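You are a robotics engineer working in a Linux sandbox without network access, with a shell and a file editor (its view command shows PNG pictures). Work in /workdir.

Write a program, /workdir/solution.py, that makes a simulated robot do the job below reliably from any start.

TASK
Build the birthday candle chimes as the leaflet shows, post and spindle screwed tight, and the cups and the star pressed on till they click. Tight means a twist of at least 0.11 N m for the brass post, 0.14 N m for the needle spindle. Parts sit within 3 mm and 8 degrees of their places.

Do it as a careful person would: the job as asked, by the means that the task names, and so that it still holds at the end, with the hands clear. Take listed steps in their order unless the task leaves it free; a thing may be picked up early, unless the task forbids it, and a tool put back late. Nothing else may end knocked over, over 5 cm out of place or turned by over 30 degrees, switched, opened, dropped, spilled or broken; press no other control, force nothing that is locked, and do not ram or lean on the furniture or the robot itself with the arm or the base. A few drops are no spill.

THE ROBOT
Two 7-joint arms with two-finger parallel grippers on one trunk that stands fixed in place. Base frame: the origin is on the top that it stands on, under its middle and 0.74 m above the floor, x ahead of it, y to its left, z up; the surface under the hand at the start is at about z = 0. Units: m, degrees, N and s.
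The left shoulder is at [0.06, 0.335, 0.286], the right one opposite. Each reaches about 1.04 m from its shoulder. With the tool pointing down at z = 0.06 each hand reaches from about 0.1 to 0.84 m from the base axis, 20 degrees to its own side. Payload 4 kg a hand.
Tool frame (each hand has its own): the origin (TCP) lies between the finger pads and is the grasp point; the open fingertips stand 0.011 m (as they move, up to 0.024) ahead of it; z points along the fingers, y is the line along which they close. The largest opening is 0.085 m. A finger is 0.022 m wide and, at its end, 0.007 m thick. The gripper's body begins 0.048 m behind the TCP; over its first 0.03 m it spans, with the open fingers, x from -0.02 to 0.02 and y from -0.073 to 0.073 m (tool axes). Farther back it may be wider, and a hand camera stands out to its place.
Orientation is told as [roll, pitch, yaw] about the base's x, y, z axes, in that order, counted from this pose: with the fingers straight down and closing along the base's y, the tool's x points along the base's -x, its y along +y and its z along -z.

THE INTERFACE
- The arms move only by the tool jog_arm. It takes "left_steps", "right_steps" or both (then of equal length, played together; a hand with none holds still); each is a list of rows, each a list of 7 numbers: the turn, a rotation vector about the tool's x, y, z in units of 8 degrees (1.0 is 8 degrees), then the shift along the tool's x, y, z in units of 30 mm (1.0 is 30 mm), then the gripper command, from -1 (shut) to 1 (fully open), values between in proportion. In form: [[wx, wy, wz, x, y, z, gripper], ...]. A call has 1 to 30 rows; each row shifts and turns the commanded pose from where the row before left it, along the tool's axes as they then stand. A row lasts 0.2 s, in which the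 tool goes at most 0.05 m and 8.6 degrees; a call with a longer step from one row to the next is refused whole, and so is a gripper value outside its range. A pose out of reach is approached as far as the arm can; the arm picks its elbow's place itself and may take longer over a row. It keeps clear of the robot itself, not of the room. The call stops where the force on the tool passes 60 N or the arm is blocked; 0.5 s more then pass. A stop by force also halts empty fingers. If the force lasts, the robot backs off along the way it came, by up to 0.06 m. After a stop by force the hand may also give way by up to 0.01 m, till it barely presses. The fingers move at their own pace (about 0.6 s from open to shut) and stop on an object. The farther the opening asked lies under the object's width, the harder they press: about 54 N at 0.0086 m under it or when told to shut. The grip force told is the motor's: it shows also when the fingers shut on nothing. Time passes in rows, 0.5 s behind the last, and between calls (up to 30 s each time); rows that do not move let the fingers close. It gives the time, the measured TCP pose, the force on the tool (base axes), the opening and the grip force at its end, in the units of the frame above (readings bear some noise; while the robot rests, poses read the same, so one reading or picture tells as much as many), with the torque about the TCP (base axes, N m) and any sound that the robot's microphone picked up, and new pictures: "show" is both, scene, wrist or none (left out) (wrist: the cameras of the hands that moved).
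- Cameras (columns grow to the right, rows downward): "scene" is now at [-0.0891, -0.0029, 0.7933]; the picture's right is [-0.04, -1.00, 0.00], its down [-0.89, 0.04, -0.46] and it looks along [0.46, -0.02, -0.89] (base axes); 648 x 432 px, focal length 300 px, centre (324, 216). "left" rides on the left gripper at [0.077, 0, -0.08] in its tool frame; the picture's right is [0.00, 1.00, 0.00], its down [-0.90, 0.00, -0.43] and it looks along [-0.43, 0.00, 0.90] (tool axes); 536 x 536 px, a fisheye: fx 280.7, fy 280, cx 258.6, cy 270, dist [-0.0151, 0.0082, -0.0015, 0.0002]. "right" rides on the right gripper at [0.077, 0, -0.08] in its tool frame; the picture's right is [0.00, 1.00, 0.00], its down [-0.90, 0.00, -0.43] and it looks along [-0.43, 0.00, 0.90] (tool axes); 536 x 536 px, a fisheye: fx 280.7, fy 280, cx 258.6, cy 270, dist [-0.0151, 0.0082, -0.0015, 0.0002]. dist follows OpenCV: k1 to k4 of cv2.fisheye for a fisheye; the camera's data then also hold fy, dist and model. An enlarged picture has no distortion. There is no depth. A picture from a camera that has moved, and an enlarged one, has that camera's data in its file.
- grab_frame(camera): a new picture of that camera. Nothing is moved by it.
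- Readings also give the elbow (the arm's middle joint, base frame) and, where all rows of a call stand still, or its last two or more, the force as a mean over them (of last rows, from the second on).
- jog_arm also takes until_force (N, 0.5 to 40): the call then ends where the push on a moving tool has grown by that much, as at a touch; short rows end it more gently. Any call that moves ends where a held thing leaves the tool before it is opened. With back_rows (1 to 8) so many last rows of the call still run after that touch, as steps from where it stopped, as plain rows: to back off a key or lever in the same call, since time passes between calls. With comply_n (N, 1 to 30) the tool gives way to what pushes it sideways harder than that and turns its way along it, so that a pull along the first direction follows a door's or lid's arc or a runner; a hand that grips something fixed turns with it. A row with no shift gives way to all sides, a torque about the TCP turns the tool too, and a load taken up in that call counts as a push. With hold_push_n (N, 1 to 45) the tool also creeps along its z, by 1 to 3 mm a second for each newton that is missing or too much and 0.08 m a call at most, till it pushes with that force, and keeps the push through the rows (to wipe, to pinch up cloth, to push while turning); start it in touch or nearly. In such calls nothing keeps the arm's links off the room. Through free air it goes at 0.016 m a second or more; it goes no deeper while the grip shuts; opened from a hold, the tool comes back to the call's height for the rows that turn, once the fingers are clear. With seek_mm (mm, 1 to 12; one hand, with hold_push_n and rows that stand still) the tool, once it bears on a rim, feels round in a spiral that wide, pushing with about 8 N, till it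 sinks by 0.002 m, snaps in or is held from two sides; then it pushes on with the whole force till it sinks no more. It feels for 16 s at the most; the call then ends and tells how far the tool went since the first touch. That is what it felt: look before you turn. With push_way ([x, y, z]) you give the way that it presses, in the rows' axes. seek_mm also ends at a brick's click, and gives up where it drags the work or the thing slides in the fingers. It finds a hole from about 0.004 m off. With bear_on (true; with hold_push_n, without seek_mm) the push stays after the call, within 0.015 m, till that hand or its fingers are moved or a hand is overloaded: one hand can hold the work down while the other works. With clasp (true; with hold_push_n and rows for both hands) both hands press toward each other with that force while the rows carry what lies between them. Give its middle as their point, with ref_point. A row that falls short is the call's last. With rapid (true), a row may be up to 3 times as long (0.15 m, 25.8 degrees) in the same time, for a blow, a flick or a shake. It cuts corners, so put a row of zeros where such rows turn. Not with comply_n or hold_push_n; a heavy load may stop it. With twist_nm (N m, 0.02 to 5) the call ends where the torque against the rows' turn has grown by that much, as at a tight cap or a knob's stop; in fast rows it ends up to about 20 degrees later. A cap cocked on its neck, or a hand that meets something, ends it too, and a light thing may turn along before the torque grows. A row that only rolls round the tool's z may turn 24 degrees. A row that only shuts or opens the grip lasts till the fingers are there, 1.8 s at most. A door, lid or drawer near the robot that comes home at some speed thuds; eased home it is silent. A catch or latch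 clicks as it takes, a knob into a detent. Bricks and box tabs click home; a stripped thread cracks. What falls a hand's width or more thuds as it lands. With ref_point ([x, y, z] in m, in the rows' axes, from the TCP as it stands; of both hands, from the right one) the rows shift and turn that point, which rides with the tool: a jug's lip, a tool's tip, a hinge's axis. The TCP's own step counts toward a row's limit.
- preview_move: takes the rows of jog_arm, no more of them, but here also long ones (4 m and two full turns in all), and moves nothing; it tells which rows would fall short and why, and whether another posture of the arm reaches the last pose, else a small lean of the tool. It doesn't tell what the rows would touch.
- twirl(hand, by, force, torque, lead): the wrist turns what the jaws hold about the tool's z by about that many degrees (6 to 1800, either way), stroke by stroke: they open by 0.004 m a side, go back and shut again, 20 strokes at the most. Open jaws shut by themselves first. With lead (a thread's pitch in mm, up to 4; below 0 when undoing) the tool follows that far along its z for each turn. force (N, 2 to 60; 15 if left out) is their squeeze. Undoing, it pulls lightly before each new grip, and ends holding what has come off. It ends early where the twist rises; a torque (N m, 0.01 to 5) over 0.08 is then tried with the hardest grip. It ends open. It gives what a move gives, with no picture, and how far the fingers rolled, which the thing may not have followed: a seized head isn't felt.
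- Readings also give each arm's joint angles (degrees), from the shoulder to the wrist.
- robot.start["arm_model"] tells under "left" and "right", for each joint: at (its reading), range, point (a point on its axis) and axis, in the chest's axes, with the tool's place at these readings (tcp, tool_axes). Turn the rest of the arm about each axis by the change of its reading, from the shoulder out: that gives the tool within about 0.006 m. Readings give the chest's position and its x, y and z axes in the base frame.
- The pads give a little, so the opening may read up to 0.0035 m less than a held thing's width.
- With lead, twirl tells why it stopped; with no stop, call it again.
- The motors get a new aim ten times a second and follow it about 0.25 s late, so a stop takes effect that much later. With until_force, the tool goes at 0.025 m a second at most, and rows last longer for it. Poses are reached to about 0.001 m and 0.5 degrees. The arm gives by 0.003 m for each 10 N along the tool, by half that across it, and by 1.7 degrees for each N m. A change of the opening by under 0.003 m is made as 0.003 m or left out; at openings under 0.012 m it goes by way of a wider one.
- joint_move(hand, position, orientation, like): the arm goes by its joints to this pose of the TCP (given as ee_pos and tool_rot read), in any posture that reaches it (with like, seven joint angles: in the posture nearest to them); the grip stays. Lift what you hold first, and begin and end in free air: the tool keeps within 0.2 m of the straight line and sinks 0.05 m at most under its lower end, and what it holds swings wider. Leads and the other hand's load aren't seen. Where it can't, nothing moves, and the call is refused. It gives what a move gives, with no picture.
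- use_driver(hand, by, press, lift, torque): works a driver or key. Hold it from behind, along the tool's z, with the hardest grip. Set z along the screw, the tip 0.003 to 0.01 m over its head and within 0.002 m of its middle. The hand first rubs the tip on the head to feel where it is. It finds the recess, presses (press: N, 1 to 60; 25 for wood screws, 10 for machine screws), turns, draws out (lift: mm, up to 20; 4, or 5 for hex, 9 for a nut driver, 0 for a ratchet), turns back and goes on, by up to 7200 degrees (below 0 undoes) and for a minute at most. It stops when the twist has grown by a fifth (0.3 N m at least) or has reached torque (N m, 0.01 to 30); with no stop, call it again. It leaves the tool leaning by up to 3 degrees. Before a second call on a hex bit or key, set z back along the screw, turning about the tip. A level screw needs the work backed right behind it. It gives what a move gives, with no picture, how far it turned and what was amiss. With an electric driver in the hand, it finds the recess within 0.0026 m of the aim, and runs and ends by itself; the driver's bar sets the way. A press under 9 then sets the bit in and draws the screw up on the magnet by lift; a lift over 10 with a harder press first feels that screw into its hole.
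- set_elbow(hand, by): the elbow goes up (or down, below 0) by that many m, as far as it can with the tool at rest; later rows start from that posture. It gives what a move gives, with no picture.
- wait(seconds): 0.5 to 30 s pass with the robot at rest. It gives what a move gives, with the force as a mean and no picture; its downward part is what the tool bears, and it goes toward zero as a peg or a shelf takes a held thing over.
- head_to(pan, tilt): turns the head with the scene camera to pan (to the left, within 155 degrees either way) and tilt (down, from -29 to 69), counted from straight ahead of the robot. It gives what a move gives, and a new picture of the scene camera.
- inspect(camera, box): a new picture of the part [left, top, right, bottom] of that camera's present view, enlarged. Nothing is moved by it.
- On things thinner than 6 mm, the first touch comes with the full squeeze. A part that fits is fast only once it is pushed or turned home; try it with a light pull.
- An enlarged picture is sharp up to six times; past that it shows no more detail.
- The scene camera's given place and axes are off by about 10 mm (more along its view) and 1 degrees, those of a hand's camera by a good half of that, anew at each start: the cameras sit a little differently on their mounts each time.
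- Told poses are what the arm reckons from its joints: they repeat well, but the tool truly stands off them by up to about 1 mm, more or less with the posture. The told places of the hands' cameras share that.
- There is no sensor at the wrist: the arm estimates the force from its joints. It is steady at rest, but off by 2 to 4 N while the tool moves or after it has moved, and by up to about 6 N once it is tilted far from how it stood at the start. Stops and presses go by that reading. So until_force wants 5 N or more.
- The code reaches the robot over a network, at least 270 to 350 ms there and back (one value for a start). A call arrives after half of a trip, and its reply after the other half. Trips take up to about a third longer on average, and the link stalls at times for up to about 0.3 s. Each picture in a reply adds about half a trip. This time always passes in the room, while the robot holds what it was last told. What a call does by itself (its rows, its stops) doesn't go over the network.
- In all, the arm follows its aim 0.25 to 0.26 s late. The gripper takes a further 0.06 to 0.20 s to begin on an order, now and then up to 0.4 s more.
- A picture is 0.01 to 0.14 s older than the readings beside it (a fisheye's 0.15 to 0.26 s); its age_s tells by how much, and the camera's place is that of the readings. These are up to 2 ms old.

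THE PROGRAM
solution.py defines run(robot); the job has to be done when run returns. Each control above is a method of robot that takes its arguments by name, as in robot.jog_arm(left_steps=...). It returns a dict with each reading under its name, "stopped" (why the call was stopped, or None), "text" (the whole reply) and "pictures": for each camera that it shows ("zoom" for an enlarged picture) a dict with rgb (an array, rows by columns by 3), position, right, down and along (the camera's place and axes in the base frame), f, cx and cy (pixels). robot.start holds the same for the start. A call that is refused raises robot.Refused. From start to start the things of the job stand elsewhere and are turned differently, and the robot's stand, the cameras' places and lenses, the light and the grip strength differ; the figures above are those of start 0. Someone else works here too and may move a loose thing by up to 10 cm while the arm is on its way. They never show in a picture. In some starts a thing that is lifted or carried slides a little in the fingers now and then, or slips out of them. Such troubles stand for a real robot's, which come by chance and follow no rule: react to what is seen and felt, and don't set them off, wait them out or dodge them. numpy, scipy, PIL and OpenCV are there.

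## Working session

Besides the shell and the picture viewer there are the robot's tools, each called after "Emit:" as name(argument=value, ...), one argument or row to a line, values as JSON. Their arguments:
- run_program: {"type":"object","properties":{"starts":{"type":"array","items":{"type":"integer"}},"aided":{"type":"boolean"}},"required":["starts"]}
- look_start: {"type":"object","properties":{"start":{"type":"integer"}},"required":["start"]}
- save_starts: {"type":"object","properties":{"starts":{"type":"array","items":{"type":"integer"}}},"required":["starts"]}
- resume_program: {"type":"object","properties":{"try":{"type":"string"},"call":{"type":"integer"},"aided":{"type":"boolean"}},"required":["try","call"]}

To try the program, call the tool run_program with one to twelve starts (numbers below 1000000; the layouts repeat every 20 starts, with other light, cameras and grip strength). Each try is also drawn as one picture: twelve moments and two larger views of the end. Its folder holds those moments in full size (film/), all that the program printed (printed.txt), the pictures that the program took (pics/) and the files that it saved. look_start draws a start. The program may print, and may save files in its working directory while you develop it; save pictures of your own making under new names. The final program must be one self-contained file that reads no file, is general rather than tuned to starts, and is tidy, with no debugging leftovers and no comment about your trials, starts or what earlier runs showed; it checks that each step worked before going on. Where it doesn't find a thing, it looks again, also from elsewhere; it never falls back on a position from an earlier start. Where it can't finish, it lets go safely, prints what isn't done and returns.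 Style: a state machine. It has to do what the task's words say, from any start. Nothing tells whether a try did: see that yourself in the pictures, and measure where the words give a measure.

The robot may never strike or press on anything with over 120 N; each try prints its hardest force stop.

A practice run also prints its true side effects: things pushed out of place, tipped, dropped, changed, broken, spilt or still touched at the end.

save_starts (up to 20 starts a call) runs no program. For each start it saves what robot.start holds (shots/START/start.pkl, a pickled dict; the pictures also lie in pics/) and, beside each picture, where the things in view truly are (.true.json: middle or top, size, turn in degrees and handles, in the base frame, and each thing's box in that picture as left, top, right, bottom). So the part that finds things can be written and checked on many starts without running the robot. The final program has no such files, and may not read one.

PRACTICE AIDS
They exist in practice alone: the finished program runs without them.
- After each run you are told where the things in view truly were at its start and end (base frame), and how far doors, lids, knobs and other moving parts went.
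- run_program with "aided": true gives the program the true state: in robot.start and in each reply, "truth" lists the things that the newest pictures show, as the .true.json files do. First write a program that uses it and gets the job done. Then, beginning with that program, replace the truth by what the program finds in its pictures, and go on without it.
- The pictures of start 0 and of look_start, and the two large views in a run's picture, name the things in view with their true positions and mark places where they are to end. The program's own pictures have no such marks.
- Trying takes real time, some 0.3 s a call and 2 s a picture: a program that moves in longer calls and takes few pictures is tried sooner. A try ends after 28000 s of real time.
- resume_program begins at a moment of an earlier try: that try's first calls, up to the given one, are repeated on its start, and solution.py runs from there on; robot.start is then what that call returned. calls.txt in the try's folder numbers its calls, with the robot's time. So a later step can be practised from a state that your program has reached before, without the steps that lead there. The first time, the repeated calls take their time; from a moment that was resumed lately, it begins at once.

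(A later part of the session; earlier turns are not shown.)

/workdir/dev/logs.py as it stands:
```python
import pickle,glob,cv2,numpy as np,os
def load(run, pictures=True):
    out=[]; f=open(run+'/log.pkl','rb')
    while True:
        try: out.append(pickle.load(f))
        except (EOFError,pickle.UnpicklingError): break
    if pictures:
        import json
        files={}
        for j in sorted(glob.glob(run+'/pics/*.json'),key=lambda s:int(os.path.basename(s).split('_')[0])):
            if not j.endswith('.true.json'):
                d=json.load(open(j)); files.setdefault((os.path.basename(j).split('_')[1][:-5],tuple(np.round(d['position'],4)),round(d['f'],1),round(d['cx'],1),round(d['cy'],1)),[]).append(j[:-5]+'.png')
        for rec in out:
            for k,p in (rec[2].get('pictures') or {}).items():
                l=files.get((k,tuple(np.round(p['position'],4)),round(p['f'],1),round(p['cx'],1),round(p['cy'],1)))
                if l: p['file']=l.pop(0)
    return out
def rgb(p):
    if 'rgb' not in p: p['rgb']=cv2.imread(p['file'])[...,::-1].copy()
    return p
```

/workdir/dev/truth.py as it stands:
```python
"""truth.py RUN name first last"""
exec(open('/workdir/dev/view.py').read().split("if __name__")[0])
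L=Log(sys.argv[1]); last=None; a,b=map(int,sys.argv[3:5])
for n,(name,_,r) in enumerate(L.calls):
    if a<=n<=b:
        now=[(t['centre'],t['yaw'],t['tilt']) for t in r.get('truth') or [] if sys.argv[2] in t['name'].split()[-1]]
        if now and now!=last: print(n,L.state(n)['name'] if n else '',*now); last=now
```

```bash
cd /workdir; export OMP_NUM_THREADS=1; python3 dev/calls.py 031_start85 466 514 | cut -c1-200 | grep -v inspect; python3 dev/truth.py 031_start85 spindle 460 520
```

```text
467 jog_arm l 1r d=[0.0 0.0 0.0] w=[0.0 0.0 0.0] g20.8  t811 p=[294.3 72.4 158.2] r=[0.5 59.4 31.3] F=[-0.9 1.2 0.7] Tz=0.28 w20.4/0
468 preview l 9r d=[119.1 3.9 36.7] w=[-14.8 -56.9 29.7] g20.8 every row is in reach
469 jog_arm l 15r d=[121.1 3.0 36.7] w=[-14.8 -56.9 29.7] g20.8  t815 p=[252.4 50.0 214.7] r=[-0.5 0.2 1.2] F=[2.1 1.0 1.1] Tz=0.11 w20.4/0
471 jog_arm l 15r d=[-0.5 -3.4 35.2] w=[-0.5 -0.2 -0.1] g20.8 {until_force: 8} t820 p=[253.1 46.7 179.5] r=[0.2 -0.2 1.2] F=[0.1 1.6 1.3] Tz=0.18 w20.4/0
472 jog_arm l 11r d=[0.0 0.0 0.0] w=[0.0 0.0 -239.3] g20.8  t824 p=[253.8 45.7 180.2] r=[-0.1 0.0 -119.4] F=[0.1 1.7 -0.1] Tz=0.13 w20.4/0
473 jog_arm l 1r d=[0.4 -1.1 0.7] w=[-0.1 -0.0 0.0] g20.8  t825 p=[252.5 46.8 178.9] r=[-0.2 0.0 -119.7] F=[0.6 -0.1 0.3] Tz=0.18 w20.4/0
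474 jog_arm l 1r d=[0.0 0.0 0.0] w=[0.0 0.0 0.0] g0.0  t826 p=[252.5 47.7 179.0] r=[0.0 0.2 -119.3] F=[-1.1 2.5 1.9] Tz=0.36 w6.0/39
475 jog_arm l 13r d=[0.0 -1.0 1.0] w=[0.0 0.0 279.9] g0.0  t831 p=[250.9 46.7 177.5] r=[-0.1 -0.3 -39.7] F=[-3.7 -0.4 1.0] Tz=0.28 w6.0/38
476 jog_arm l 1r d=[0.0 0.0 0.0] w=[0.0 0.0 0.0] g20.8  t833 p=[250.9 46.6 177.6] r=[-0.1 -0.4 -40.1] F=[0.2 1.8 0.5] Tz=0.25 w20.8/0
477 jog_arm l 11r d=[0.0 0.0 0.0] w=[0.0 0.0 -239.5] g20.8  t837 p=[251.3 46.9 178.0] r=[-0.1 0.2 -159.8] F=[0.0 1.9 0.2] Tz=0.14 w20.8/0
478 jog_arm l 1r d=[-0.1 0.7 -0.8] w=[-0.1 -0.2 -0.0] g20.8  t838 p=[251.6 47.1 178.5] r=[-0.1 0.2 -159.8] F=[1.8 2.5 -1.6] Tz=0.08 w20.8/0
479 jog_arm l 1r d=[0.0 0.0 0.0] w=[0.0 0.0 0.0] g0.0  t839 p=[251.3 48.0 178.4] r=[-0.3 0.2 -159.7] F=[1.7 3.7 -0.5] Tz=0.17 w6.0/38
480 jog_arm l 13r d=[0.0 -1.7 1.0] w=[0.0 0.0 279.9] g0.0  t844 p=[250.6 50.0 176.9] r=[-0.2 0.1 -80.2] F=[-5.3 1.5 -0.6] Tz=0.2 w6.0/38
481 jog_arm l 1r d=[0.0 0.0 0.0] w=[0.0 0.0 0.0] g20.8  t846 p=[250.7 50.2 176.9] r=[-0.1 0.0 -80.5] F=[0.3 1.8 -0.1] Tz=0.24 w20.8/0
482 jog_arm l 12r d=[0.0 0.0 0.0] w=[0.0 0.0 -276.7] g20.8  t850 p=[251.0 49.0 178.1] r=[-0.1 0.2 -162.8] F=[-0.1 1.2 1.4] Tz=0.05 w20.8/0
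483 jog_arm l 1r d=[-0.4 1.1 0.1] w=[-0.1 -0.2 0.0] g20.8  t851 p=[250.7 47.6 177.9] r=[-0.3 -0.3 -162.9] F=[-0.3 -0.2 0.8] Tz=-0.04 w20.8/0
484 jog_arm l 1r d=[0.0 0.0 0.0] w=[0.0 0.0 0.0] g0.0  t852 p=[250.0 50.7 177.6] r=[-0.6 -0.4 -162.8] F=[-1.4 8.6 2.3] Tz=0.18 w6.0/39
485 jog_arm l 13r d=[0.0 -3.0 1.0] w=[0.0 0.0 279.9] g0.0  t857 p=[249.3 51.8 176.0] r=[-0.3 -0.1 -83.3] F=[-5.4 1.4 0.6] Tz=0.11 w6.0/39
486 jog_arm l 1r d=[0.0 0.0 0.0] w=[0.0 0.0 0.0] g20.8  t859 p=[249.1 52.0 175.9] r=[-0.2 -0.2 -83.7] F=[0.6 1.5 2.9] Tz=0.17 w20.8/0
487 jog_arm l 12r d=[0.0 0.0 0.0] w=[0.0 0.0 -276.1] g20.8  t863 p=[250.4 49.7 177.4] r=[0.3 -0.2 -166.5] F=[-1.2 2.2 1.7] Tz=0.15 w20.8/0
488 jog_arm l 1r d=[-0.7 -1.1 0.1] w=[0.3 0.2 0.0] g20.8  t864 p=[249.3 50.8 176.7] r=[-0.3 -0.3 -166.7] F=[0.7 -0.7 0.5] Tz=0.18 w20.8/0
489 jog_arm l 1r d=[0.0 0.0 0.0] w=[0.0 0.0 0.0] g0.0  t866 p=[248.8 53.8 176.7] r=[-0.6 0.0 -166.6] F=[0.6 8.7 2.7] Tz=0.22 w6.0/38
490 jog_arm l 13r d=[0.0 -3.2 1.0] w=[0.0 0.0 279.9] g0.0  t870 p=[247.8 56.0 175.1] r=[-0.1 0.2 -86.6] F=[-5.1 3.9 1.6] Tz=0.17 w6.0/38
491 jog_arm l 1r d=[0.0 0.0 0.0] w=[0.0 0.0 0.0] g20.8  t872 p=[247.8 56.2 175.2] r=[-0.1 0.0 -87.2] F=[-0.6 1.4 1.1] Tz=0.15 w20.8/0
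492 jog_arm l 12r d=[0.0 0.0 0.0] w=[0.0 0.0 -279.2] g20.8  t877 p=[248.1 53.9 175.8] r=[-0.1 0.1 -167.1] F=[0.2 2.2 0.1] Tz=0.05 w20.8/0
493 jog_arm l 1r d=[-0.2 0.1 -0.7] w=[-0.1 -0.1 -0.0] g20.8  t878 p=[248.3 54.2 175.8] r=[-0.2 0.0 -167.2] F=[0.2 2.1 0.3] Tz=0.05 w20.8/0
494 jog_arm l 1r d=[0.0 0.0 0.0] w=[0.0 0.0 0.0] g0.0  t879 p=[247.5 57.6 175.4] r=[-0.5 0.0 -167.0] F=[-1.3 8.4 4.1] Tz=0.15 w6.0/38
495 jog_arm l 13r d=[0.0 -3.9 1.0] w=[0.0 0.0 279.9] g0.0  t883 p=[248.8 61.7 174.0] r=[0.0 0.5 -87.1] F=[-2.5 5.3 -0.4] Tz=0.15 w6.0/38
496 jog_arm l 1r d=[0.0 0.0 0.0] w=[0.0 0.0 0.0] g20.8  t885 p=[249.3 62.0 174.1] r=[-0.1 0.2 -87.2] F=[-0.7 0.3 0.7] Tz=0.26 w20.8/0
497 jog_arm l 12r d=[0.0 0.0 0.0] w=[0.0 0.0 -280.3] g20.8  t890 p=[247.6 57.9 175.9] r=[0.0 0.3 -166.6] F=[0.3 1.0 2.3] Tz=-0.07 w20.8/0
498 jog_arm l 1r d=[1.3 0.6 0.2] w=[-0.0 -0.3 0.0] g20.8  t891 p=[248.8 58.3 175.0] r=[-0.1 -0.2 -166.8] F=[-1.0 1.7 1.4] Tz=0.08 w20.8/0
499 jog_arm l 1r d=[0.0 0.0 0.0] w=[0.0 0.0 0.0] g0.0  t892 p=[247.7 62.1 175.0] r=[-0.7 -0.6 -166.6] F=[-1.6 9.5 1.8] Tz=0.08 w6.0/39
500 jog_arm l 13r d=[0.0 -4.7 1.0] w=[0.0 0.0 279.9] g0.0  t897 p=[246.2 62.1 173.0] r=[-0.2 -0.1 -86.9] F=[-3.9 2.7 0.2] Tz=0.22 w6.0/38
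501 jog_arm l 1r d=[0.0 0.0 0.0] w=[0.0 0.0 0.0] g20.8  t899 p=[246.1 62.0 173.1] r=[0.0 -0.1 -87.2] F=[0.3 1.3 0.4] Tz=0.16 w20.8/0
502 jog_arm l 12r d=[0.0 0.0 0.0] w=[0.0 0.0 -279.9] g20.8  t903 p=[248.2 62.2 174.1] r=[0.0 -0.1 -166.6] F=[1.2 0.5 0.5] Tz=0.18 w20.8/0
503 jog_arm l 1r d=[-2.0 -0.3 -0.9] w=[0.0 0.1 0.0] g20.8  t904 p=[246.2 62.3 175.2] r=[0.0 -0.2 -166.8] F=[1.1 0.1 -0.3] Tz=0.04 w20.8/0
504 jog_arm l 1r d=[0.0 0.0 0.0] w=[0.0 0.0 0.0] g0.0  t906 p=[245.9 64.9 175.0] r=[-0.4 -0.2 -166.7] F=[2.0 6.3 1.9] Tz=0.28 w6.0/38
505 jog_arm l 13r d=[0.0 -2.8 1.0] w=[0.0 0.0 279.9] g0.0  t910 p=[244.5 65.5 173.5] r=[-0.1 -0.2 -86.8] F=[-3.2 1.6 0.8] Tz=0.13 w6.0/39
506 jog_arm l 1r d=[0.0 0.0 0.0] w=[0.0 0.0 0.0] g20.8  t912 p=[244.5 65.5 173.5] r=[-0.1 -0.2 -87.0] F=[0.7 1.9 0.7] Tz=0.13 w20.8/0
507 jog_arm l 12r d=[0.0 0.0 0.0] w=[0.0 0.0 -280.5] g20.8  t916 p=[245.3 64.4 173.7] r=[0.2 0.0 -166.0] F=[-1.3 1.1 1.4] Tz=0.08 w20.8/0
508 jog_arm l 1r d=[-0.6 -0.5 -0.6] w=[0.2 -0.0 -0.0] g20.8  t917 p=[244.3 65.3 174.5] r=[-0.4 -0.1 -166.3] F=[0.2 2.1 1.1] Tz=0.03 w20.8/0
509 jog_arm l 1r d=[0.0 0.0 0.0] w=[0.0 0.0 0.0] g0.0  t918 p=[243.8 67.3 174.4] r=[-0.6 -0.1 -166.2] F=[-1.1 3.9 3.3] Tz=0.15 w6.0/38
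510 jog_arm l 13r d=[0.0 -2.6 1.0] w=[0.0 0.0 279.9] g0.0  t923 p=[242.3 69.9 173.3] r=[-0.3 0.3 -86.3] F=[-7.2 4.5 2.6] Tz=0.27 w6.0/38
511 jog_arm l 1r d=[0.0 0.0 0.0] w=[0.0 0.0 0.0] g20.8  t925 p=[242.3 70.1 173.4] r=[-0.1 0.1 -86.6] F=[-2.5 1.5 1.2] Tz=0.16 w20.8/0
512 jog_arm l 4r d=[0.0 0.0 -60.0] w=[0.0 -0.0 -0.0] g20.8  t926 p=[244.1 68.1 233.9] r=[-0.6 0.1 -86.0] F=[0.8 2.8 -0.6] Tz=-0.12 w20.8/0
513 jog_arm l 1r d=[0.0 0.0 0.0] w=[0.0 0.0 0.0] g31.0  t928 p=[244.0 68.0 234.0] r=[-0.6 0.1 -86.0] F=[1.0 2.2 -0.1] Tz=-0.11 w30.8/0
514 jog_arm l 7r d=[0.3 -1.7 -166.0] w=[-0.0 0.0 0.0] g31.0  t930 p=[244.0 67.0 400.0] r=[-0.6 0.0 -85.9] F=[2.0 0.4 1.8] Tz=0.18 w30.8/0
460 insert ([0.253, 0.046, 0.184], 51.0, 1)
461 insert ([0.251, 0.048, 0.17], 51.0, 1)
462 insert ([0.252, 0.047, 0.164], 51.0, 0)
463 insert ([0.252, 0.047, 0.164], 49.0, 0)
474 screw ([0.252, 0.047, 0.164], 48.0, 0)
475 screw ([0.251, 0.048, 0.163], 129.0, 0)
476 screw ([0.25, 0.047, 0.163], 129.0, 0)
480 screw ([0.25, 0.05, 0.163], -151.0, 0)
481 screw ([0.25, 0.051, 0.163], -152.0, 0)
484 screw ([0.25, 0.05, 0.163], -152.0, 0)
485 screw ([0.249, 0.053, 0.162], -71.0, 0)
486 screw ([0.248, 0.053, 0.162], -72.0, 0)
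490 screw ([0.247, 0.057, 0.161], 12.0, 0)
491 screw ([0.247, 0.057, 0.161], 11.0, 0)
495 screw ([0.248, 0.063, 0.16], 93.0, 0)
496 screw ([0.248, 0.063, 0.16], 92.0, 0)
499 screw ([0.248, 0.062, 0.161], 92.0, 0)
500 screw ([0.245, 0.064, 0.159], 174.0, 0)
505 screw ([0.244, 0.067, 0.159], -100.0, 0)
506 screw ([0.244, 0.067, 0.159], -101.0, 0)
510 screw ([0.242, 0.072, 0.158], 30.0, 0)
511 screw ([0.241, 0.072, 0.158], 30.0, 0)
```

View /tmp/v93.png

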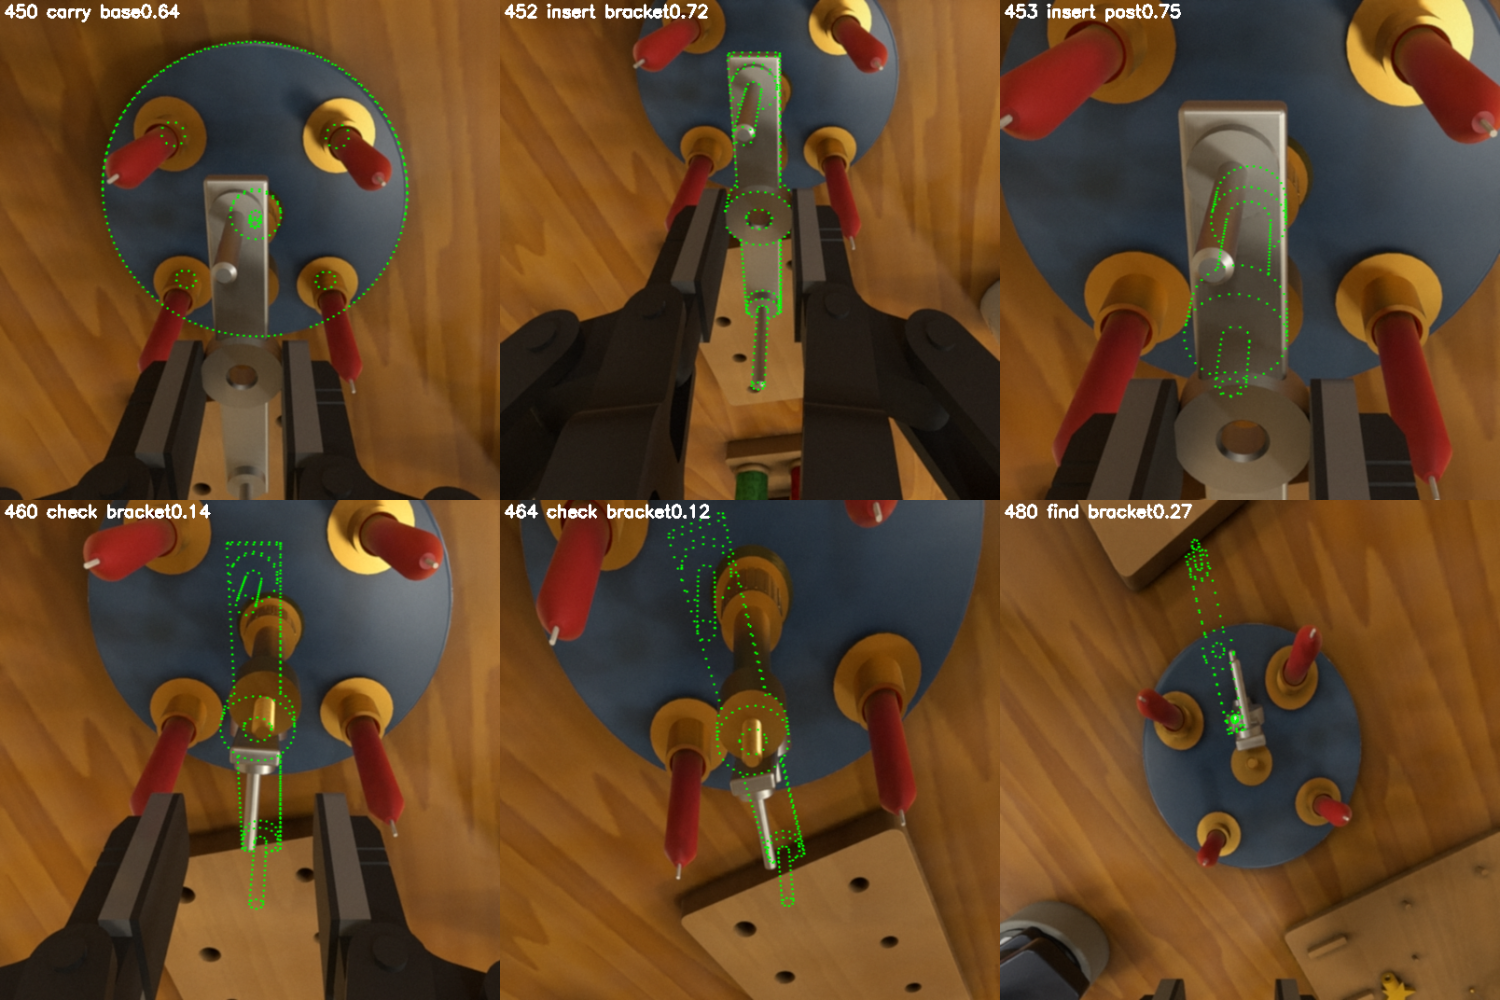

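```bash
cd /workdir; ls; wc -l dev/src/*; cat dev/src/i_job.py
```

```text
dev
layouts.txt
pics
runs
shots
solution.py
start0
  100 dev/src/a_head.py
  150 dev/src/b_shapes.py
  170 dev/src/c_parts.py
   70 dev/src/d_vision.py
  110 dev/src/e_fit.py
  192 dev/src/f_search.py
  371 dev/src/g_hand.py
  233 dev/src/h_plan.py
  587 dev/src/i_job.py
 1983 total


# The job

State = Enum("State", "CALIBRATE SURVEY CHOOSE FIND PLAN APPROACH PICK CARRY INSERT SET_DOWN CHECK "
                      "PRESS SCREW TIGHTEN REVIEW INSPECT RECOVER FINISH DONE")

SEEN = 0.36  # the least score of a fit that shows a part to be there
SEARCH_ORDER = BRACKET, WHEEL, POST, CANDLE, BELL, CUP, SPINDLE, STAR
STANCES = (-95, 15, 0.27), (-30, -8, 0.27), (30, 0, 0.19), (95, 15, 0.27)  # yaw, lean and distance of a camera
RELAY = 5  # what it costs to lay a part elsewhere first
STROKE, ADVANCE = 270, 0.75 * MM  # how far the wrist rolls at a time, and how far either thread goes in that
SLIPS = [  # the odds of a slip, its mm and degrees along the tool's axes, and how many mm away to look for it
    (0, [1, 0.3, 0.7], [0.7, 3, 0.7], 3), (-0.06, [3, 0.4, 3], [5, 5, 5], 5), (-0.1, [5, 0.4, 5], [1, 15, 1], 8)]
YAWS = range(-90, 90, 15)  # by how much the base may have turned when it was pushed
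TRIES = 24  # rounds without progress after which the job is given up


class Job:
    """The state machine. Each state is a method that does its work and names the next state."""

    def __init__(self, robot):
        self.robot = robot
        self.arms = Arm(robot, "left"), Arm(robot, "right")
        self.things, self.cards = [], np.zeros((0, 3))
        self.base = self.part = self.seat = self.chosen = self.lay = None
        self.views = []
        self.surveys = self.tries = self.progress = 0

    def run(self):
        state = State.CALIBRATE
        while state is not State.DONE:
            try:
                state = getattr(self, state.name.lower())()
            except (Trouble, self.robot.Refused) as trouble:
                print(f"{state.name.lower()}: {trouble}")
                self.tries += 1
                state = State.RECOVER if self.tries < TRIES else State.FINISH

    # What is known

    def of_kind(self, kind):
        return [thing for thing in self.things if thing.kind is kind]

    def others(self, part):
        return [thing for thing in self.things if thing is not part and thing is not self.arm.load]

    def around(self, part=None):
        return Surroundings(self.others(part), self.cards)

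    def assembly(self):
        return [self.base, *(thing for thing in self.things if thing.seat)]

    def shift_assembly(self, old, new):
        """Moves the base and all that is on it, as one of these things was seen to have moved."""
        for thing in self.assembly():
            thing.pose = new @ inv(old) @ thing.pose

    def correct(self, thing, pose):
        """Takes in where a thing of the assembly was seen: the base may have slid, and the thing may have turned."""
        self.shift_assembly(HERE, frame((apply(pose, thing.kind.shape.middle) - thing.middle) * [1, 1, 0]))
        if thing.kind.period:
            thing.pose = frame(thing.pose[:3, 3], rot("z", heading(pose[:, 0])))

    def refit(self, thing, views, shift, tilt):
        """Fits a thing of the assembly. The wheel and the star are free to turn."""
        prior = known_to(shift, [tilt, tilt, 6 if thing.kind.period else 0.1], lever=thing.middle - thing.pose[:3, 3])
        others = [other for other in self.things if other is not thing]
        return max((fit(thing.kind.shape, thing.pose @ turned("z", yaw), prior, views, others)
                    for yaw in ((0, -15, 15) if thing.kind in (WHEEL, STAR) else (0,))), key=lambda found: found.score)

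    def sits(self, part, view):
        found = self.refit(part, [view], 1.5, 3)
        off = apply(found.pose, part.kind.shape.middle) - part.middle
        return found.score > SEEN and norm(off) < 3 * MM and angle(found.pose[:3, 2], Z) < 8

    def free_seats(self, step):
        seats = [Seat(step, carrier, n) for carrier in self.of_kind(step.carrier) for n in range(len(step.places))]
        return [seat for seat in seats if seat not in [thing.seat for thing in self.things]]

    def in_place(self, step):
        return [part for part in self.of_kind(step.kind) if part.seat and (part.fast or not step.hold)]

    # Getting about

    def use(self, arm):
        """Changes to that arm, after parking the other."""
        if arm is not self.arm:
            self.go(self.arm.home)
            self.arm = arm

    def go(self, *goals):
        return self.arm.travel(goals, self.around().coarse)

    def sight(self, y):
        """Looks over a stretch of the table from high above."""
        self.go(frame([0.283, y, 0.33]) @ turned("z", 180) @ DOWN)
        views = [self.arm.look([x, y + aside, 0], 0.28) for x in (0.2, 0.45) for aside in (-0.125, 0.125)]
        return Sight(views, np.array([0.33, y]), 0.27)

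    def watch(self, thing, distance, lean, earlier=()):
        """Takes the camera to where it sees the thing well, and from another side than in the earlier views."""
        arm, spot, around = self.arm, thing.middle, self.around()
        bodies = [(other.kind.shape, other.pose) for other in self.others(thing)]
        tools = np.array([arm.vantage(spot, distance + more, 0, yaw, lean)
                          for more in (0, 0.06, 0.12) for yaw in TURNS])
        eyes, marks = (tools @ arm.camera)[:, :3, 3], thing.points[::len(thing.points) // 20]
        gaps = np.minimum(arm.hand.gaps(tools, around.coarse), around.wall - arm.ahead(tools))
        costs = (arm.strain(tools) + crowding((gaps - 0.015) / 0.02) + 10 * (norm(eyes - spot, axis=1) - distance)
                 + [4 * hidden(marks, eye, bodies).mean() for eye in eyes])
        for view in earlier:
            costs += crowding(0.01 + angle(eyes - spot, view.eye - spot) / 60)
        self.go(*easiest(arm, tools, costs))

    def close_up(self, thing):
        return self.arm.look(thing.middle, max(0.07, 2.5 * thing.kind.shape.radius))

    def bases(self):
        """Looks for the base over the middle of the table, then to either side. Yields its poses and views."""
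        for y in 0, 0.2, -0.2:
            for base, views in discover(BASE, 1, BASE.rests, [self.sight(y)], []):
                yield frame(base.pose[:3, 3] * [1, 1, 0], rot("z", heading(base.pose[:, 0]))), views
        raise Trouble("the base is not to be seen")

    def find_base(self):
        for pose, views in self.bases():
            self.shift_assembly(HERE, frame((pose - self.base.pose)[:3, 3]))
            if self.follow_base(views, 12, YAWS):
                return

    def follow_base(self, views, shift, yaws=(0,)):
        """Finds the base with all that is on it, up to so many mm from where it is expected. Tells if it is there."""
        shape, prior = joined(self.assembly()), known_to([shift, shift, 0.01], [0.01, 0.01, 4])
        load = [self.arm.load] if self.arm.load else []
        fits = [fit(shape, self.base.pose @ turned("z", yaw), prior, views, load, shift * MM) for yaw in yaws]
        best = max(fits, key=lambda found: found.score - apart(found.pose, self.base.pose)[1] / 2000)
        if best.score > SEEN:
            self.shift_assembly(self.base.pose, best.pose)
        return best.score > SEEN

    def confirm(self, part, views):
        """Makes sure that the part sits in its place. If the views do not show that, it looks from other sides."""
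        closer = []
        while not any(self.sits(part, view) for view in closer[-1:] or views):
            if len(closer) == 3:
                self.part, part.pose, part.seat = part, self.refit(part, closer, 6, 15).pose, None
                raise Trouble(f"the {part.kind.name} does not sit in its place")
            self.watch(part, 0.2, 35, closer)
            self.follow_base([self.arm.look(self.base.middle, 0.22)], 8)
            closer.append(self.close_up(part))

    def take_hold(self, grip, options):
        """Puts the open hand round the seated part, at the best of the poses that the options give for an arm.

        Gives the tool's pose in the part's frame.
        """
        part, offers = self.part, [(arm, *options(arm)) for arm in self.arms]
        arm, tools, costs = min(offers, key=lambda offer: offer[2].min() + (offer[0] is not self.arm))
        self.use(arm)
        goals = easiest(arm, tools, costs)
        arm.open_to(grip.opening)
        grasp = inv(part.pose) @ goals[self.go(*(goal @ at(0, 0, -NEAR) for goal in goals))]
        found = self.refit(part, [self.close_up(part)], [2, 2, 0.7], 1)
        if found.score < SEEN - 0.1:
            raise Trouble(f"the {part.kind.name} is not where it was")
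        self.correct(part, found.pose)
        self.reach_in(part.pose @ grasp)
        return grasp

    def from_above(self, arm):
        hold = self.part.seat.step.hold
        tools = self.part.pose @ [from_the_top(hold, turn) for turn in hold.turns]
        return tools, self.around(self.part).costs(arm, hold, tools)

    def reach_in(self, tool):
        """Goes the last stretch to a part, gently."""
        arm = self.arm
        if arm.feel(tool @ at(0, 0, -0.7 * NEAR), tool, pace=2.5, force=8):
            if apart(arm.pose, tool)[0] > 3.5:
                raise Trouble("the fingers met something on their way")
            arm.move(raised(arm.pose, 0.7 * MM))

    def release(self):
        self.arm.let_go(self.arm.width + ROOM)
        self.arm.back_off()

    # States that look

    def calibrate(self):
        """Learns from pictures of the base how each hand's camera sits."""
        self.use(self.arms[1])
        self.base = Thing(BASE, next(self.bases())[0])
        self.things = [self.base]
        for arm in reversed(self.arms):
            if not arm.calibrated:
                self.use(arm)
                spot, views = self.base.middle, []
                for yaw, lean, distance in STANCES:
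                    yaw += heading(arm.shoulder - spot)
                    self.go(*(arm.vantage(spot, distance + 0.02 + more, 15, yaw, lean) for more in (0, 0.05, 0.1)))
                    views.append(arm.look(spot, 0.21))
                error, pose, scores = calibration(views, self.base.pose)
                if min(scores) < SEEN:
                    raise Trouble("the pictures of the base do not agree")
                arm.camera, arm.calibrated, self.base.pose = arm.camera @ error, True, pose
        return State.SURVEY

    def searches(self, kind):
        """The ways of lying to look for: at first only as in the kit, later also others, by turns last and first."""
        if not self.surveys:
            return [kind.usual]
        return [kind.usual, kind.rests] if self.surveys % 2 else [kind.rests, kind.usual]

    def survey(self):
        """Looks over the whole table for the parts that are not known, each time from other places."""
        shift = (0, 0.1, -0.1)[self.surveys % 3]
        sights = []
        for y in (0.16, 0.48, -0.48, -0.16)[::self.arm.sign]:
            self.use(self.arms[y < 0])
            sights.append(self.sight(y + shift))
        self.cards = np.vstack([sight.card_points() for sight in sights])
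        for kind in SEARCH_ORDER:
            for rests in self.searches(kind):
                missing = kind.count - len(self.of_kind(kind))
                for part, views in discover(kind, missing, rests, sights, self.things) if missing else []:
                    part.pose = locate(kind, part.pose, views, self.things).pose
                    self.things.append(part)
            if not self.surveys:
                self.things += holders(kind, self.of_kind(kind), sights, self.things)
        self.surveys += 1
        return State.CHOOSE

    def find(self):
        """Looks down on the part and its neighbours, for they may have been moved."""
        part, kind = self.part, self.part.kind
        self.watch(part, 0.26, 0)
        wide = self.arm.look(part.middle, 0.32)
        for other in self.others(part):
            if other.kind.grip and not other.seat and norm((other.middle - part.middle)[:2]) < 0.13:
                found = locate(other.kind, other.pose, [wide], [t for t in self.others(other) if t is not part])
                other.pose = found.pose if found.score > SEEN else other.pose
        sights, others, fits = [Sight([wide], part.middle, 0.17)], self.others(part), []
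        strayed = part.failures or self.surveys > 1
        fallen_in = [Thing(kind, raised(seat.pose, seat.step.loose * MM)) for seat in self.free_seats(self.seat.step)]
        guesses = [part, *(thing for thing in fallen_in if norm((thing.middle - part.middle)[:2]) < 0.03)]
        for rests in kind.usual, *([rest] for rest in kind.rests if rest not in kind.usual):
            guesses += [thing for thing, _ in discover(kind, 1, rests, sights, others)]
            for guess in guesses[len(fits):]:
                view = self.close_up(guess)
                fits.append((locate(kind, guess.pose, [view], others), view))
            found, view = max(fits, key=lambda option: option[0].score)
            if found.score > SEEN + 0.1 and not strayed:
                break
        if found.score < SEEN:
            self.things.remove(part)
            raise Trouble(f"no {kind.name} lies where one was expected")
        part.pose, self.views = found.pose, [view]
        return State.PLAN

    def check(self):
        """Looks whether the part that was just let go sits in its place."""
        self.confirm(self.part, [self.close_up(self.part)])
        return State.CHOOSE

    def review(self):
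        """Looks where the base stands, after anything that may have moved it."""
        self.watch(self.base, 0.3, 0)
        if not self.follow_base([self.arm.look(self.base.middle, 0.26)], 8, YAWS):
            self.find_base()
        return State.CHOOSE

    def inspect(self):
        """Looks the finished chimes over from three sides."""
        views = []
        for _ in range(3):
            self.watch(self.of_kind(SPINDLE)[0], 0.3, 45, views)
            views.append(self.arm.look(self.base.middle + 0.1 * Z, 0.28))
        self.follow_base(views, 4)
        for part in self.assembly()[1:]:
            if not part.fast:
                self.confirm(part, views)
        return State.FINISH

    # States that decide

    def delay(self, arm, part):
        """How late the part's turn comes with that arm. The part at hand and any that lies on the base come first."""
        span = max(norm((thing.middle - arm.shoulder)[:2]) for thing in (part, self.base))
        urgent = part is self.part or norm((part.middle - self.base.middle)[:2]) < 0.085
        return span + 0.08 * (arm is not self.arm) + 2 * (len(part.failures) // 3) - urgent

    def choose(self):
        """Takes up the first of the leaflet's steps that is not done."""
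        progress = sum(bool(thing.seat) + thing.fast for thing in self.things)
        self.tries = 0 if progress > self.progress else self.tries + 1
        self.progress, self.chosen = max(progress, self.progress), None
        if self.tries >= TRIES:
            return State.FINISH
        for step in STEPS:
            for part in self.of_kind(step.kind):
                if part.seat and step.hold and not part.fast:
                    self.part = part
                    return State.SCREW if step.twist else State.PRESS
            seats, loose = self.free_seats(step), [part for part in self.of_kind(step.kind) if not part.seat]
            if seats and not loose:
                return State.SURVEY
            if seats:
                arm, self.part = min(itertools.product(self.arms, loose), key=lambda pair: self.delay(*pair))
                self.seat = max(seats, key=lambda seat: norm(seat.pose[:3, 3] - arm.shoulder))
                self.use(arm)
                return State.FIND
        return State.INSPECT

    def options(self, around):
        """The plans for the part, the best first. Those that only lay it elsewhere come after the good ones."""
        def cost(plan):
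            return (plan.cost + (plan.arm is not self.arm) + (plan.place is None) * (RELAY + 2 * part.moves)
                    + 1.5 * sum(alike(failure, plan.grasp) for failure in part.failures))

        part = self.part
        direct = sorted((plan for arm in self.arms for plan in plans(arm, part, self.seat, around)), key=cost)
        good, poor = [plan for plan in direct if cost(plan) <= RELAY], [plan for plan in direct if cost(plan) > RELAY]
        yield from good
        yield from sorted(poor + [plan for arm in self.arms for plan in pinches(arm, part, around)], key=cost)

    def plan(self):
        """Chooses the arm and the grasp."""
        part, around = self.part, self.around(self.part)
        for plan in self.options(around):
            self.use(plan.arm)
            goals = [part.pose @ plan.grasp] + [plan.place] * (plan.place is not None)
            if all(plan.arm.route(goal, around.coarse) for goal in goals):
                self.chosen = plan
                return State.APPROACH
        self.arm.cramped = True
        if self.tries > 3:
            self.things.remove(part)
        raise Trouble(f"there is no way to grasp the {part.kind.name}")

    # States that move a part

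    def approach(self):
        """Stops short of the part and looks again, from close by."""
        part, plan, arm, others = self.part, self.chosen, self.arm, self.others(self.part)
        arm.open_to(plan.grip.opening)
        self.go(part.pose @ plan.grasp @ at(0, 0, -NEAR))
        self.views.append(self.close_up(part))
        rough = locate(part.kind, part.pose, self.views, others).pose
        prior = known_to([1, 1, 0.3], 1, lever=part.middle - rough[:3, 3])
        found = fit(part.kind.shape, rough, prior, self.views[-1:], others, 2 * MM)
        if found.score < SEEN:
            raise Trouble(f"the {part.kind.name} is no longer there")
        part.pose = found.pose
        if np.isfinite(self.around(part).costs(arm, plan.grip, (part.pose @ plan.grasp)[None])[0]):
            return State.PICK
        if len(self.views) > 3:
            raise Trouble(f"the {part.kind.name} is hard to get at")
        return State.PLAN

    def pick(self):
        """Grips the part and lifts it clear."""
        part, plan, arm = self.part, self.chosen, self.arm
        self.reach_in(part.pose @ plan.grasp)
        arm.close_on(plan.grip)
        self.lay = righted(part, plan.grip, plan.grasp)
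        arm.take(part, plan.grasp)
        for either in self.arms:
            either.snapped = False
        arm.move(raised(arm.pose, LIFT), pace=6)
        return State.SET_DOWN if plan.place is None else State.CARRY

    def carry(self):
        """Brings the part over its seat, and makes sure on the way that the base still stands where it did."""
        part, seat, arm = self.part, self.seat, self.arm
        for last in False, True:
            tools = np.array([seat.pose @ turned("z", turn) @ inv(arm.held) for turn in TURNS[spins(part.kind)]])
            costs = self.around().costs(arm, self.chosen.grip, raised(tools, (seat.step.loose + 2) * MM))
            top = max(thing.points[:, 2].max() for thing in self.assembly())
            height = max(top + 0.015 - seat.pose[2, 3], (seat.step.entry + 25) * MM, 0.06 * (seat.carrier is self.base))
            self.go(*(raised(goal, height) for goal in easiest(arm, tools, costs)))
            if last or self.follow_base([arm.look(seat.carrier.middle, 0.22)], 8):
                return State.INSERT
            self.find_base()

    def look_at_load(self):
        """Sees how the part sits in the fingers: as it was taken, or turned or slid between the pads."""
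        part, arm, options = self.part, self.arm, []
        view, lever = self.close_up(part), apply(arm.pose, 0.018 * Z) - part.pose[:3, 3]
        for odds, shift, turn, reach in SLIPS:
            found = fit(part.kind.shape, part.pose, known_to(shift, turn, arm.pose, lever), [view], reach=reach * MM)
            options.append((odds + found.score, found))
        found = max(options, key=lambda option: option[0])[1]
        if found.score < SEEN:
            raise Trouble(f"the {part.kind.name} has shifted in the fingers")
        part.pose, arm.held = found.pose, inv(arm.pose) @ found.pose

    def aim(self):
        """Sees where the part's carrier stands. Gives the part's pose in its seat."""
        part, seat, carrier = self.part, self.seat, self.seat.carrier
        wobble = 2 if carrier.kind in (BRACKET, WHEEL) else 0.2
        found, pose = self.refit(carrier, [self.close_up(carrier)], [2, 2, 0.5], wobble), seat.pose
        if found.score > SEEN - 0.1:
            self.correct(carrier, found.pose)
            pose = found.pose @ seat.step.places[seat.number]
        spin = heading((inv(pose) @ tipped(part.pose, part.pose[:3, 2], Z))[:, 0])
        return pose @ turned("z", spin - wrap(spin, 90) * bool(part.kind.period))

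    def insert(self):
        """Lowers the part into its seat by touch.

        A part that catches on the rim feels round for the way in. The spindle always does, as it enters by so little,
        and the star never, as it would tip out of the fingers. Further tries aim a little farther and nearer, for
        distance is what the camera tells worst.
        """
        part, seat, step, arm = self.part, self.seat, self.seat.step, self.arm
        caught = (step.loose + max(2.5, 0.35 * (step.entry - step.loose))) * MM
        for farther in 0, 1.3, -1.3, 2.5:
            arm.move(raised(arm.pose, (seat.pose - part.pose)[2, 3] + (step.entry + 15) * MM), pace=15)
            self.look_at_load()
            pose = self.aim()
            tool = frame(farther * MM * np.cross(arm.pose[:3, 1], Z)) @ pose @ inv(arm.held)
            arm.settle(raised(tool, (step.entry + 3) * MM))
            arm.feel(raised(tool, (step.loose - 4) * MM))
            if part.kind is SPINDLE or (part.kind is not STAR and (part.pose - pose)[2, 3] > caught):
                arm.push(8, seek_mm=3)
            if (part.pose - pose)[2, 3] < caught:
                yaw = heading((pose if part.kind.period else seat.pose)[:, 0])
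                arm.load, part.seat = None, seat
                part.pose = frame(seat.pose[:3, 3] + step.loose * MM * Z, rot("z", yaw))
                self.release()
                return State.CHECK
        raise Trouble(f"the {part.kind.name} does not go in")

    def set_down(self):
        """Lays the held part down in the open, to take it up in a better way."""
        arm = self.arm
        self.part = arm.load
        self.part.moves += 1
        goals = lay_downs(arm, self.arms, self.lay, self.seat, self.around())
        goal = goals[self.go(*(raised(goal, 0.02) for goal in goals))]
        arm.feel(raised(goal, -3 * MM))
        self.release()
        return State.REVIEW

    # States that fasten a part

    def clicked(self):
        return any(arm.snapped for arm in self.arms)

    def press(self):
        """Presses the part down harder and harder till it clicks. A cup that was not heard is tried with a pull."""
        part, hold = self.part, self.part.seat.step.hold
        self.take_hold(hold, self.from_above)
        arm = self.arm
        arm.close_on(hold)
        idle = arm.force[2]
        for force in 12, 22, 32, 45:
            if not self.clicked():
                arm.push(force)
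        if not self.clicked():
            arm.feel(raised(arm.pose, -4 * MM), pace=0.7, force=8)
        arm.ease(idle)
        part.fast = self.clicked()
        if not part.fast and part.kind is CUP:
            part.fast = arm.feel(raised(arm.pose, 4 * MM), pace=0.7, force=5)
            arm.feel(raised(arm.pose, -5 * MM), pace=0.7, force=10)
        if part.fast:
            part.pose[2, 3] = part.seat.pose[2, 3]
        if part.kind is STAR:
            self.square_star()
        self.release()
        if not part.fast:
            raise Trouble(f"the {part.kind.name} did not click")
        return State.CHOOSE

    def square_star(self):
        """Turns the held star, and the wheel with it, to stand along the bracket."""
        star, arm = self.part, self.arm
        turn = wrap(heading(self.of_kind(BRACKET)[0].pose[:, 0]) - heading(star.pose[:, 0]), 180)
        if abs(arm.roll - turn) > 160:
            turn -= math.copysign(180, turn)
        arm.jog(arm.rolls(-turn))
        for thing in star, star.seat.carrier:
            thing.pose = thing.pose @ turned("z", turn)

    def centre(self):
        """Takes the held part to stand midway between the pads. Gives how many mm along the tool's y that moves it."""
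        across = self.arm.pose[:3, 1] * [1, 1, 0]
        aside = (self.arm.pose - self.part.pose)[:3, 3] @ across
        self.shift_assembly(HERE, frame(aside * across))
        return aside / MM

    def screw(self):
        """Runs the part down what is left of its thread, in long strokes with a grip that slips when it is down."""
        part, hold = self.part, self.part.seat.step.hold
        strokes = round((part.pose - part.seat.pose)[2, 3] / ADVANCE)
        if strokes:
            grasp = self.take_hold(hold, self.from_above)
            arm = self.arm
            for _ in range(strokes):
                arm.jog(arm.rolls(-STROKE / 2 - arm.roll))
                arm.move(frame((part.pose @ grasp)[:3, 3], tipped(arm.pose, arm.pose[:3, 2], -Z)[:3, :3]))
                arm.close_on(hold)
                arm.jog([arm.row(shift=(0, self.centre(), 1))] + arm.rolls(STROKE + np.degrees(1 / hold.width)))
                self.centre()
                arm.open_to(hold.opening)
                part.pose = raised(part.pose, -ADVANCE)
            arm.move(arm.pose @ at(0, 0, -60), pace=15)
        return State.TIGHTEN

    def tighten(self):
        """Turns the part by its collar till the twist is well over what is asked."""
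        part, step = self.part, self.part.seat.step
        grip, (tools, costs) = replace(step.kind.grip, squeeze=9), grasps(step.kind, (0, 25, 30, 35))

        def strokes(arm):
            spots = self.around(part).costs(arm, grip, part.pose @ tools, costs)
            return part.pose @ tools, np.mean([np.roll(spots, turns, 0) for turns in range(4)], 0)

        grasp = self.take_hold(grip, strokes)
        arm, idle = self.arm, []
        for _ in range(4):
            for turn in range(0, 13, 3):
                arm.move(part.pose @ turned("z", -turn) @ grasp)
                idle.append(arm.twist_about(part.middle))
            arm.close_on(grip)
            part.fast = self.twists(np.mean(idle) + step.twist + 0.13)
            if part.fast:
                self.release()
                return State.REVIEW
            arm.open_to(grip.opening)
            arm.move(*(part.pose @ turned("z", -turn) @ grasp for turn in range(40, -1, -8)))
        part.pose = raised(part.pose, ADVANCE)
        raise Trouble(f"the {part.kind.name} still turns")

    def twists(self, torque):
        """Turns the held part in small steps, bearing down so that the base stays. Tells if the torque is reached."""
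        arm, axis, readings, reached = self.arm, self.part.middle, [], False
        arm.lift(-2.5 * MM)
        while len(readings) < (6 if reached else 12):
            arm.wheel_about(axis, 3)
            readings.append(arm.twist_about(axis))
            reached |= sum(readings[-3:]) / 3 > torque and len(readings) >= 3
        arm.lift(2.5 * MM)
        return reached

    # States that end

    def recover(self):
        """Gets the hand clear and free, then lets the job go on from what is known."""
        arm, part = self.arm, self.part
        arm.note(self.robot.wait(seconds=1))
        if self.chosen:
            part.failures.append(self.chosen.grasp)
            self.chosen = None
        if arm.load:
            arm.attempt(raised(arm.pose, LIFT), pace=8)
            return State.SET_DOWN
        if arm.squeeze > 4:
            arm.open_to(arm.width + ROOM)
        if part and not part.seat:
            height = (part.points[:, 2] - ground(self.things, part.points)).min()
            part.pose = raised(part.pose, -height * (height > 0.02))
        arm.rise(min(arm.pose[2, 3] + 0.05, 0.3), self.around().coarse)
        return State.REVIEW if all(arm.calibrated for arm in self.arms) else State.CALIBRATE

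    def finish(self):
        """Lets go, takes the hand away and tells what is not done."""
        arm = self.arm
        with contextlib.suppress(Trouble, self.robot.Refused):
            if arm.load:
                arm.feel(raised(arm.pose, -arm.pose[2, 3]), pace=3)
        with contextlib.suppress(Trouble, self.robot.Refused):
            if arm.squeeze > 4:
                self.release()
        with contextlib.suppress(Trouble, self.robot.Refused):
            self.go(arm.home)
        for step in STEPS:
            missing = step.kind.count - len(self.in_place(step))
            if missing:
                print(f"Not done: {step.kind.name}, {missing} of {step.kind.count}.")
        return State.DONE


def run(robot):
    Job(robot).run()
```

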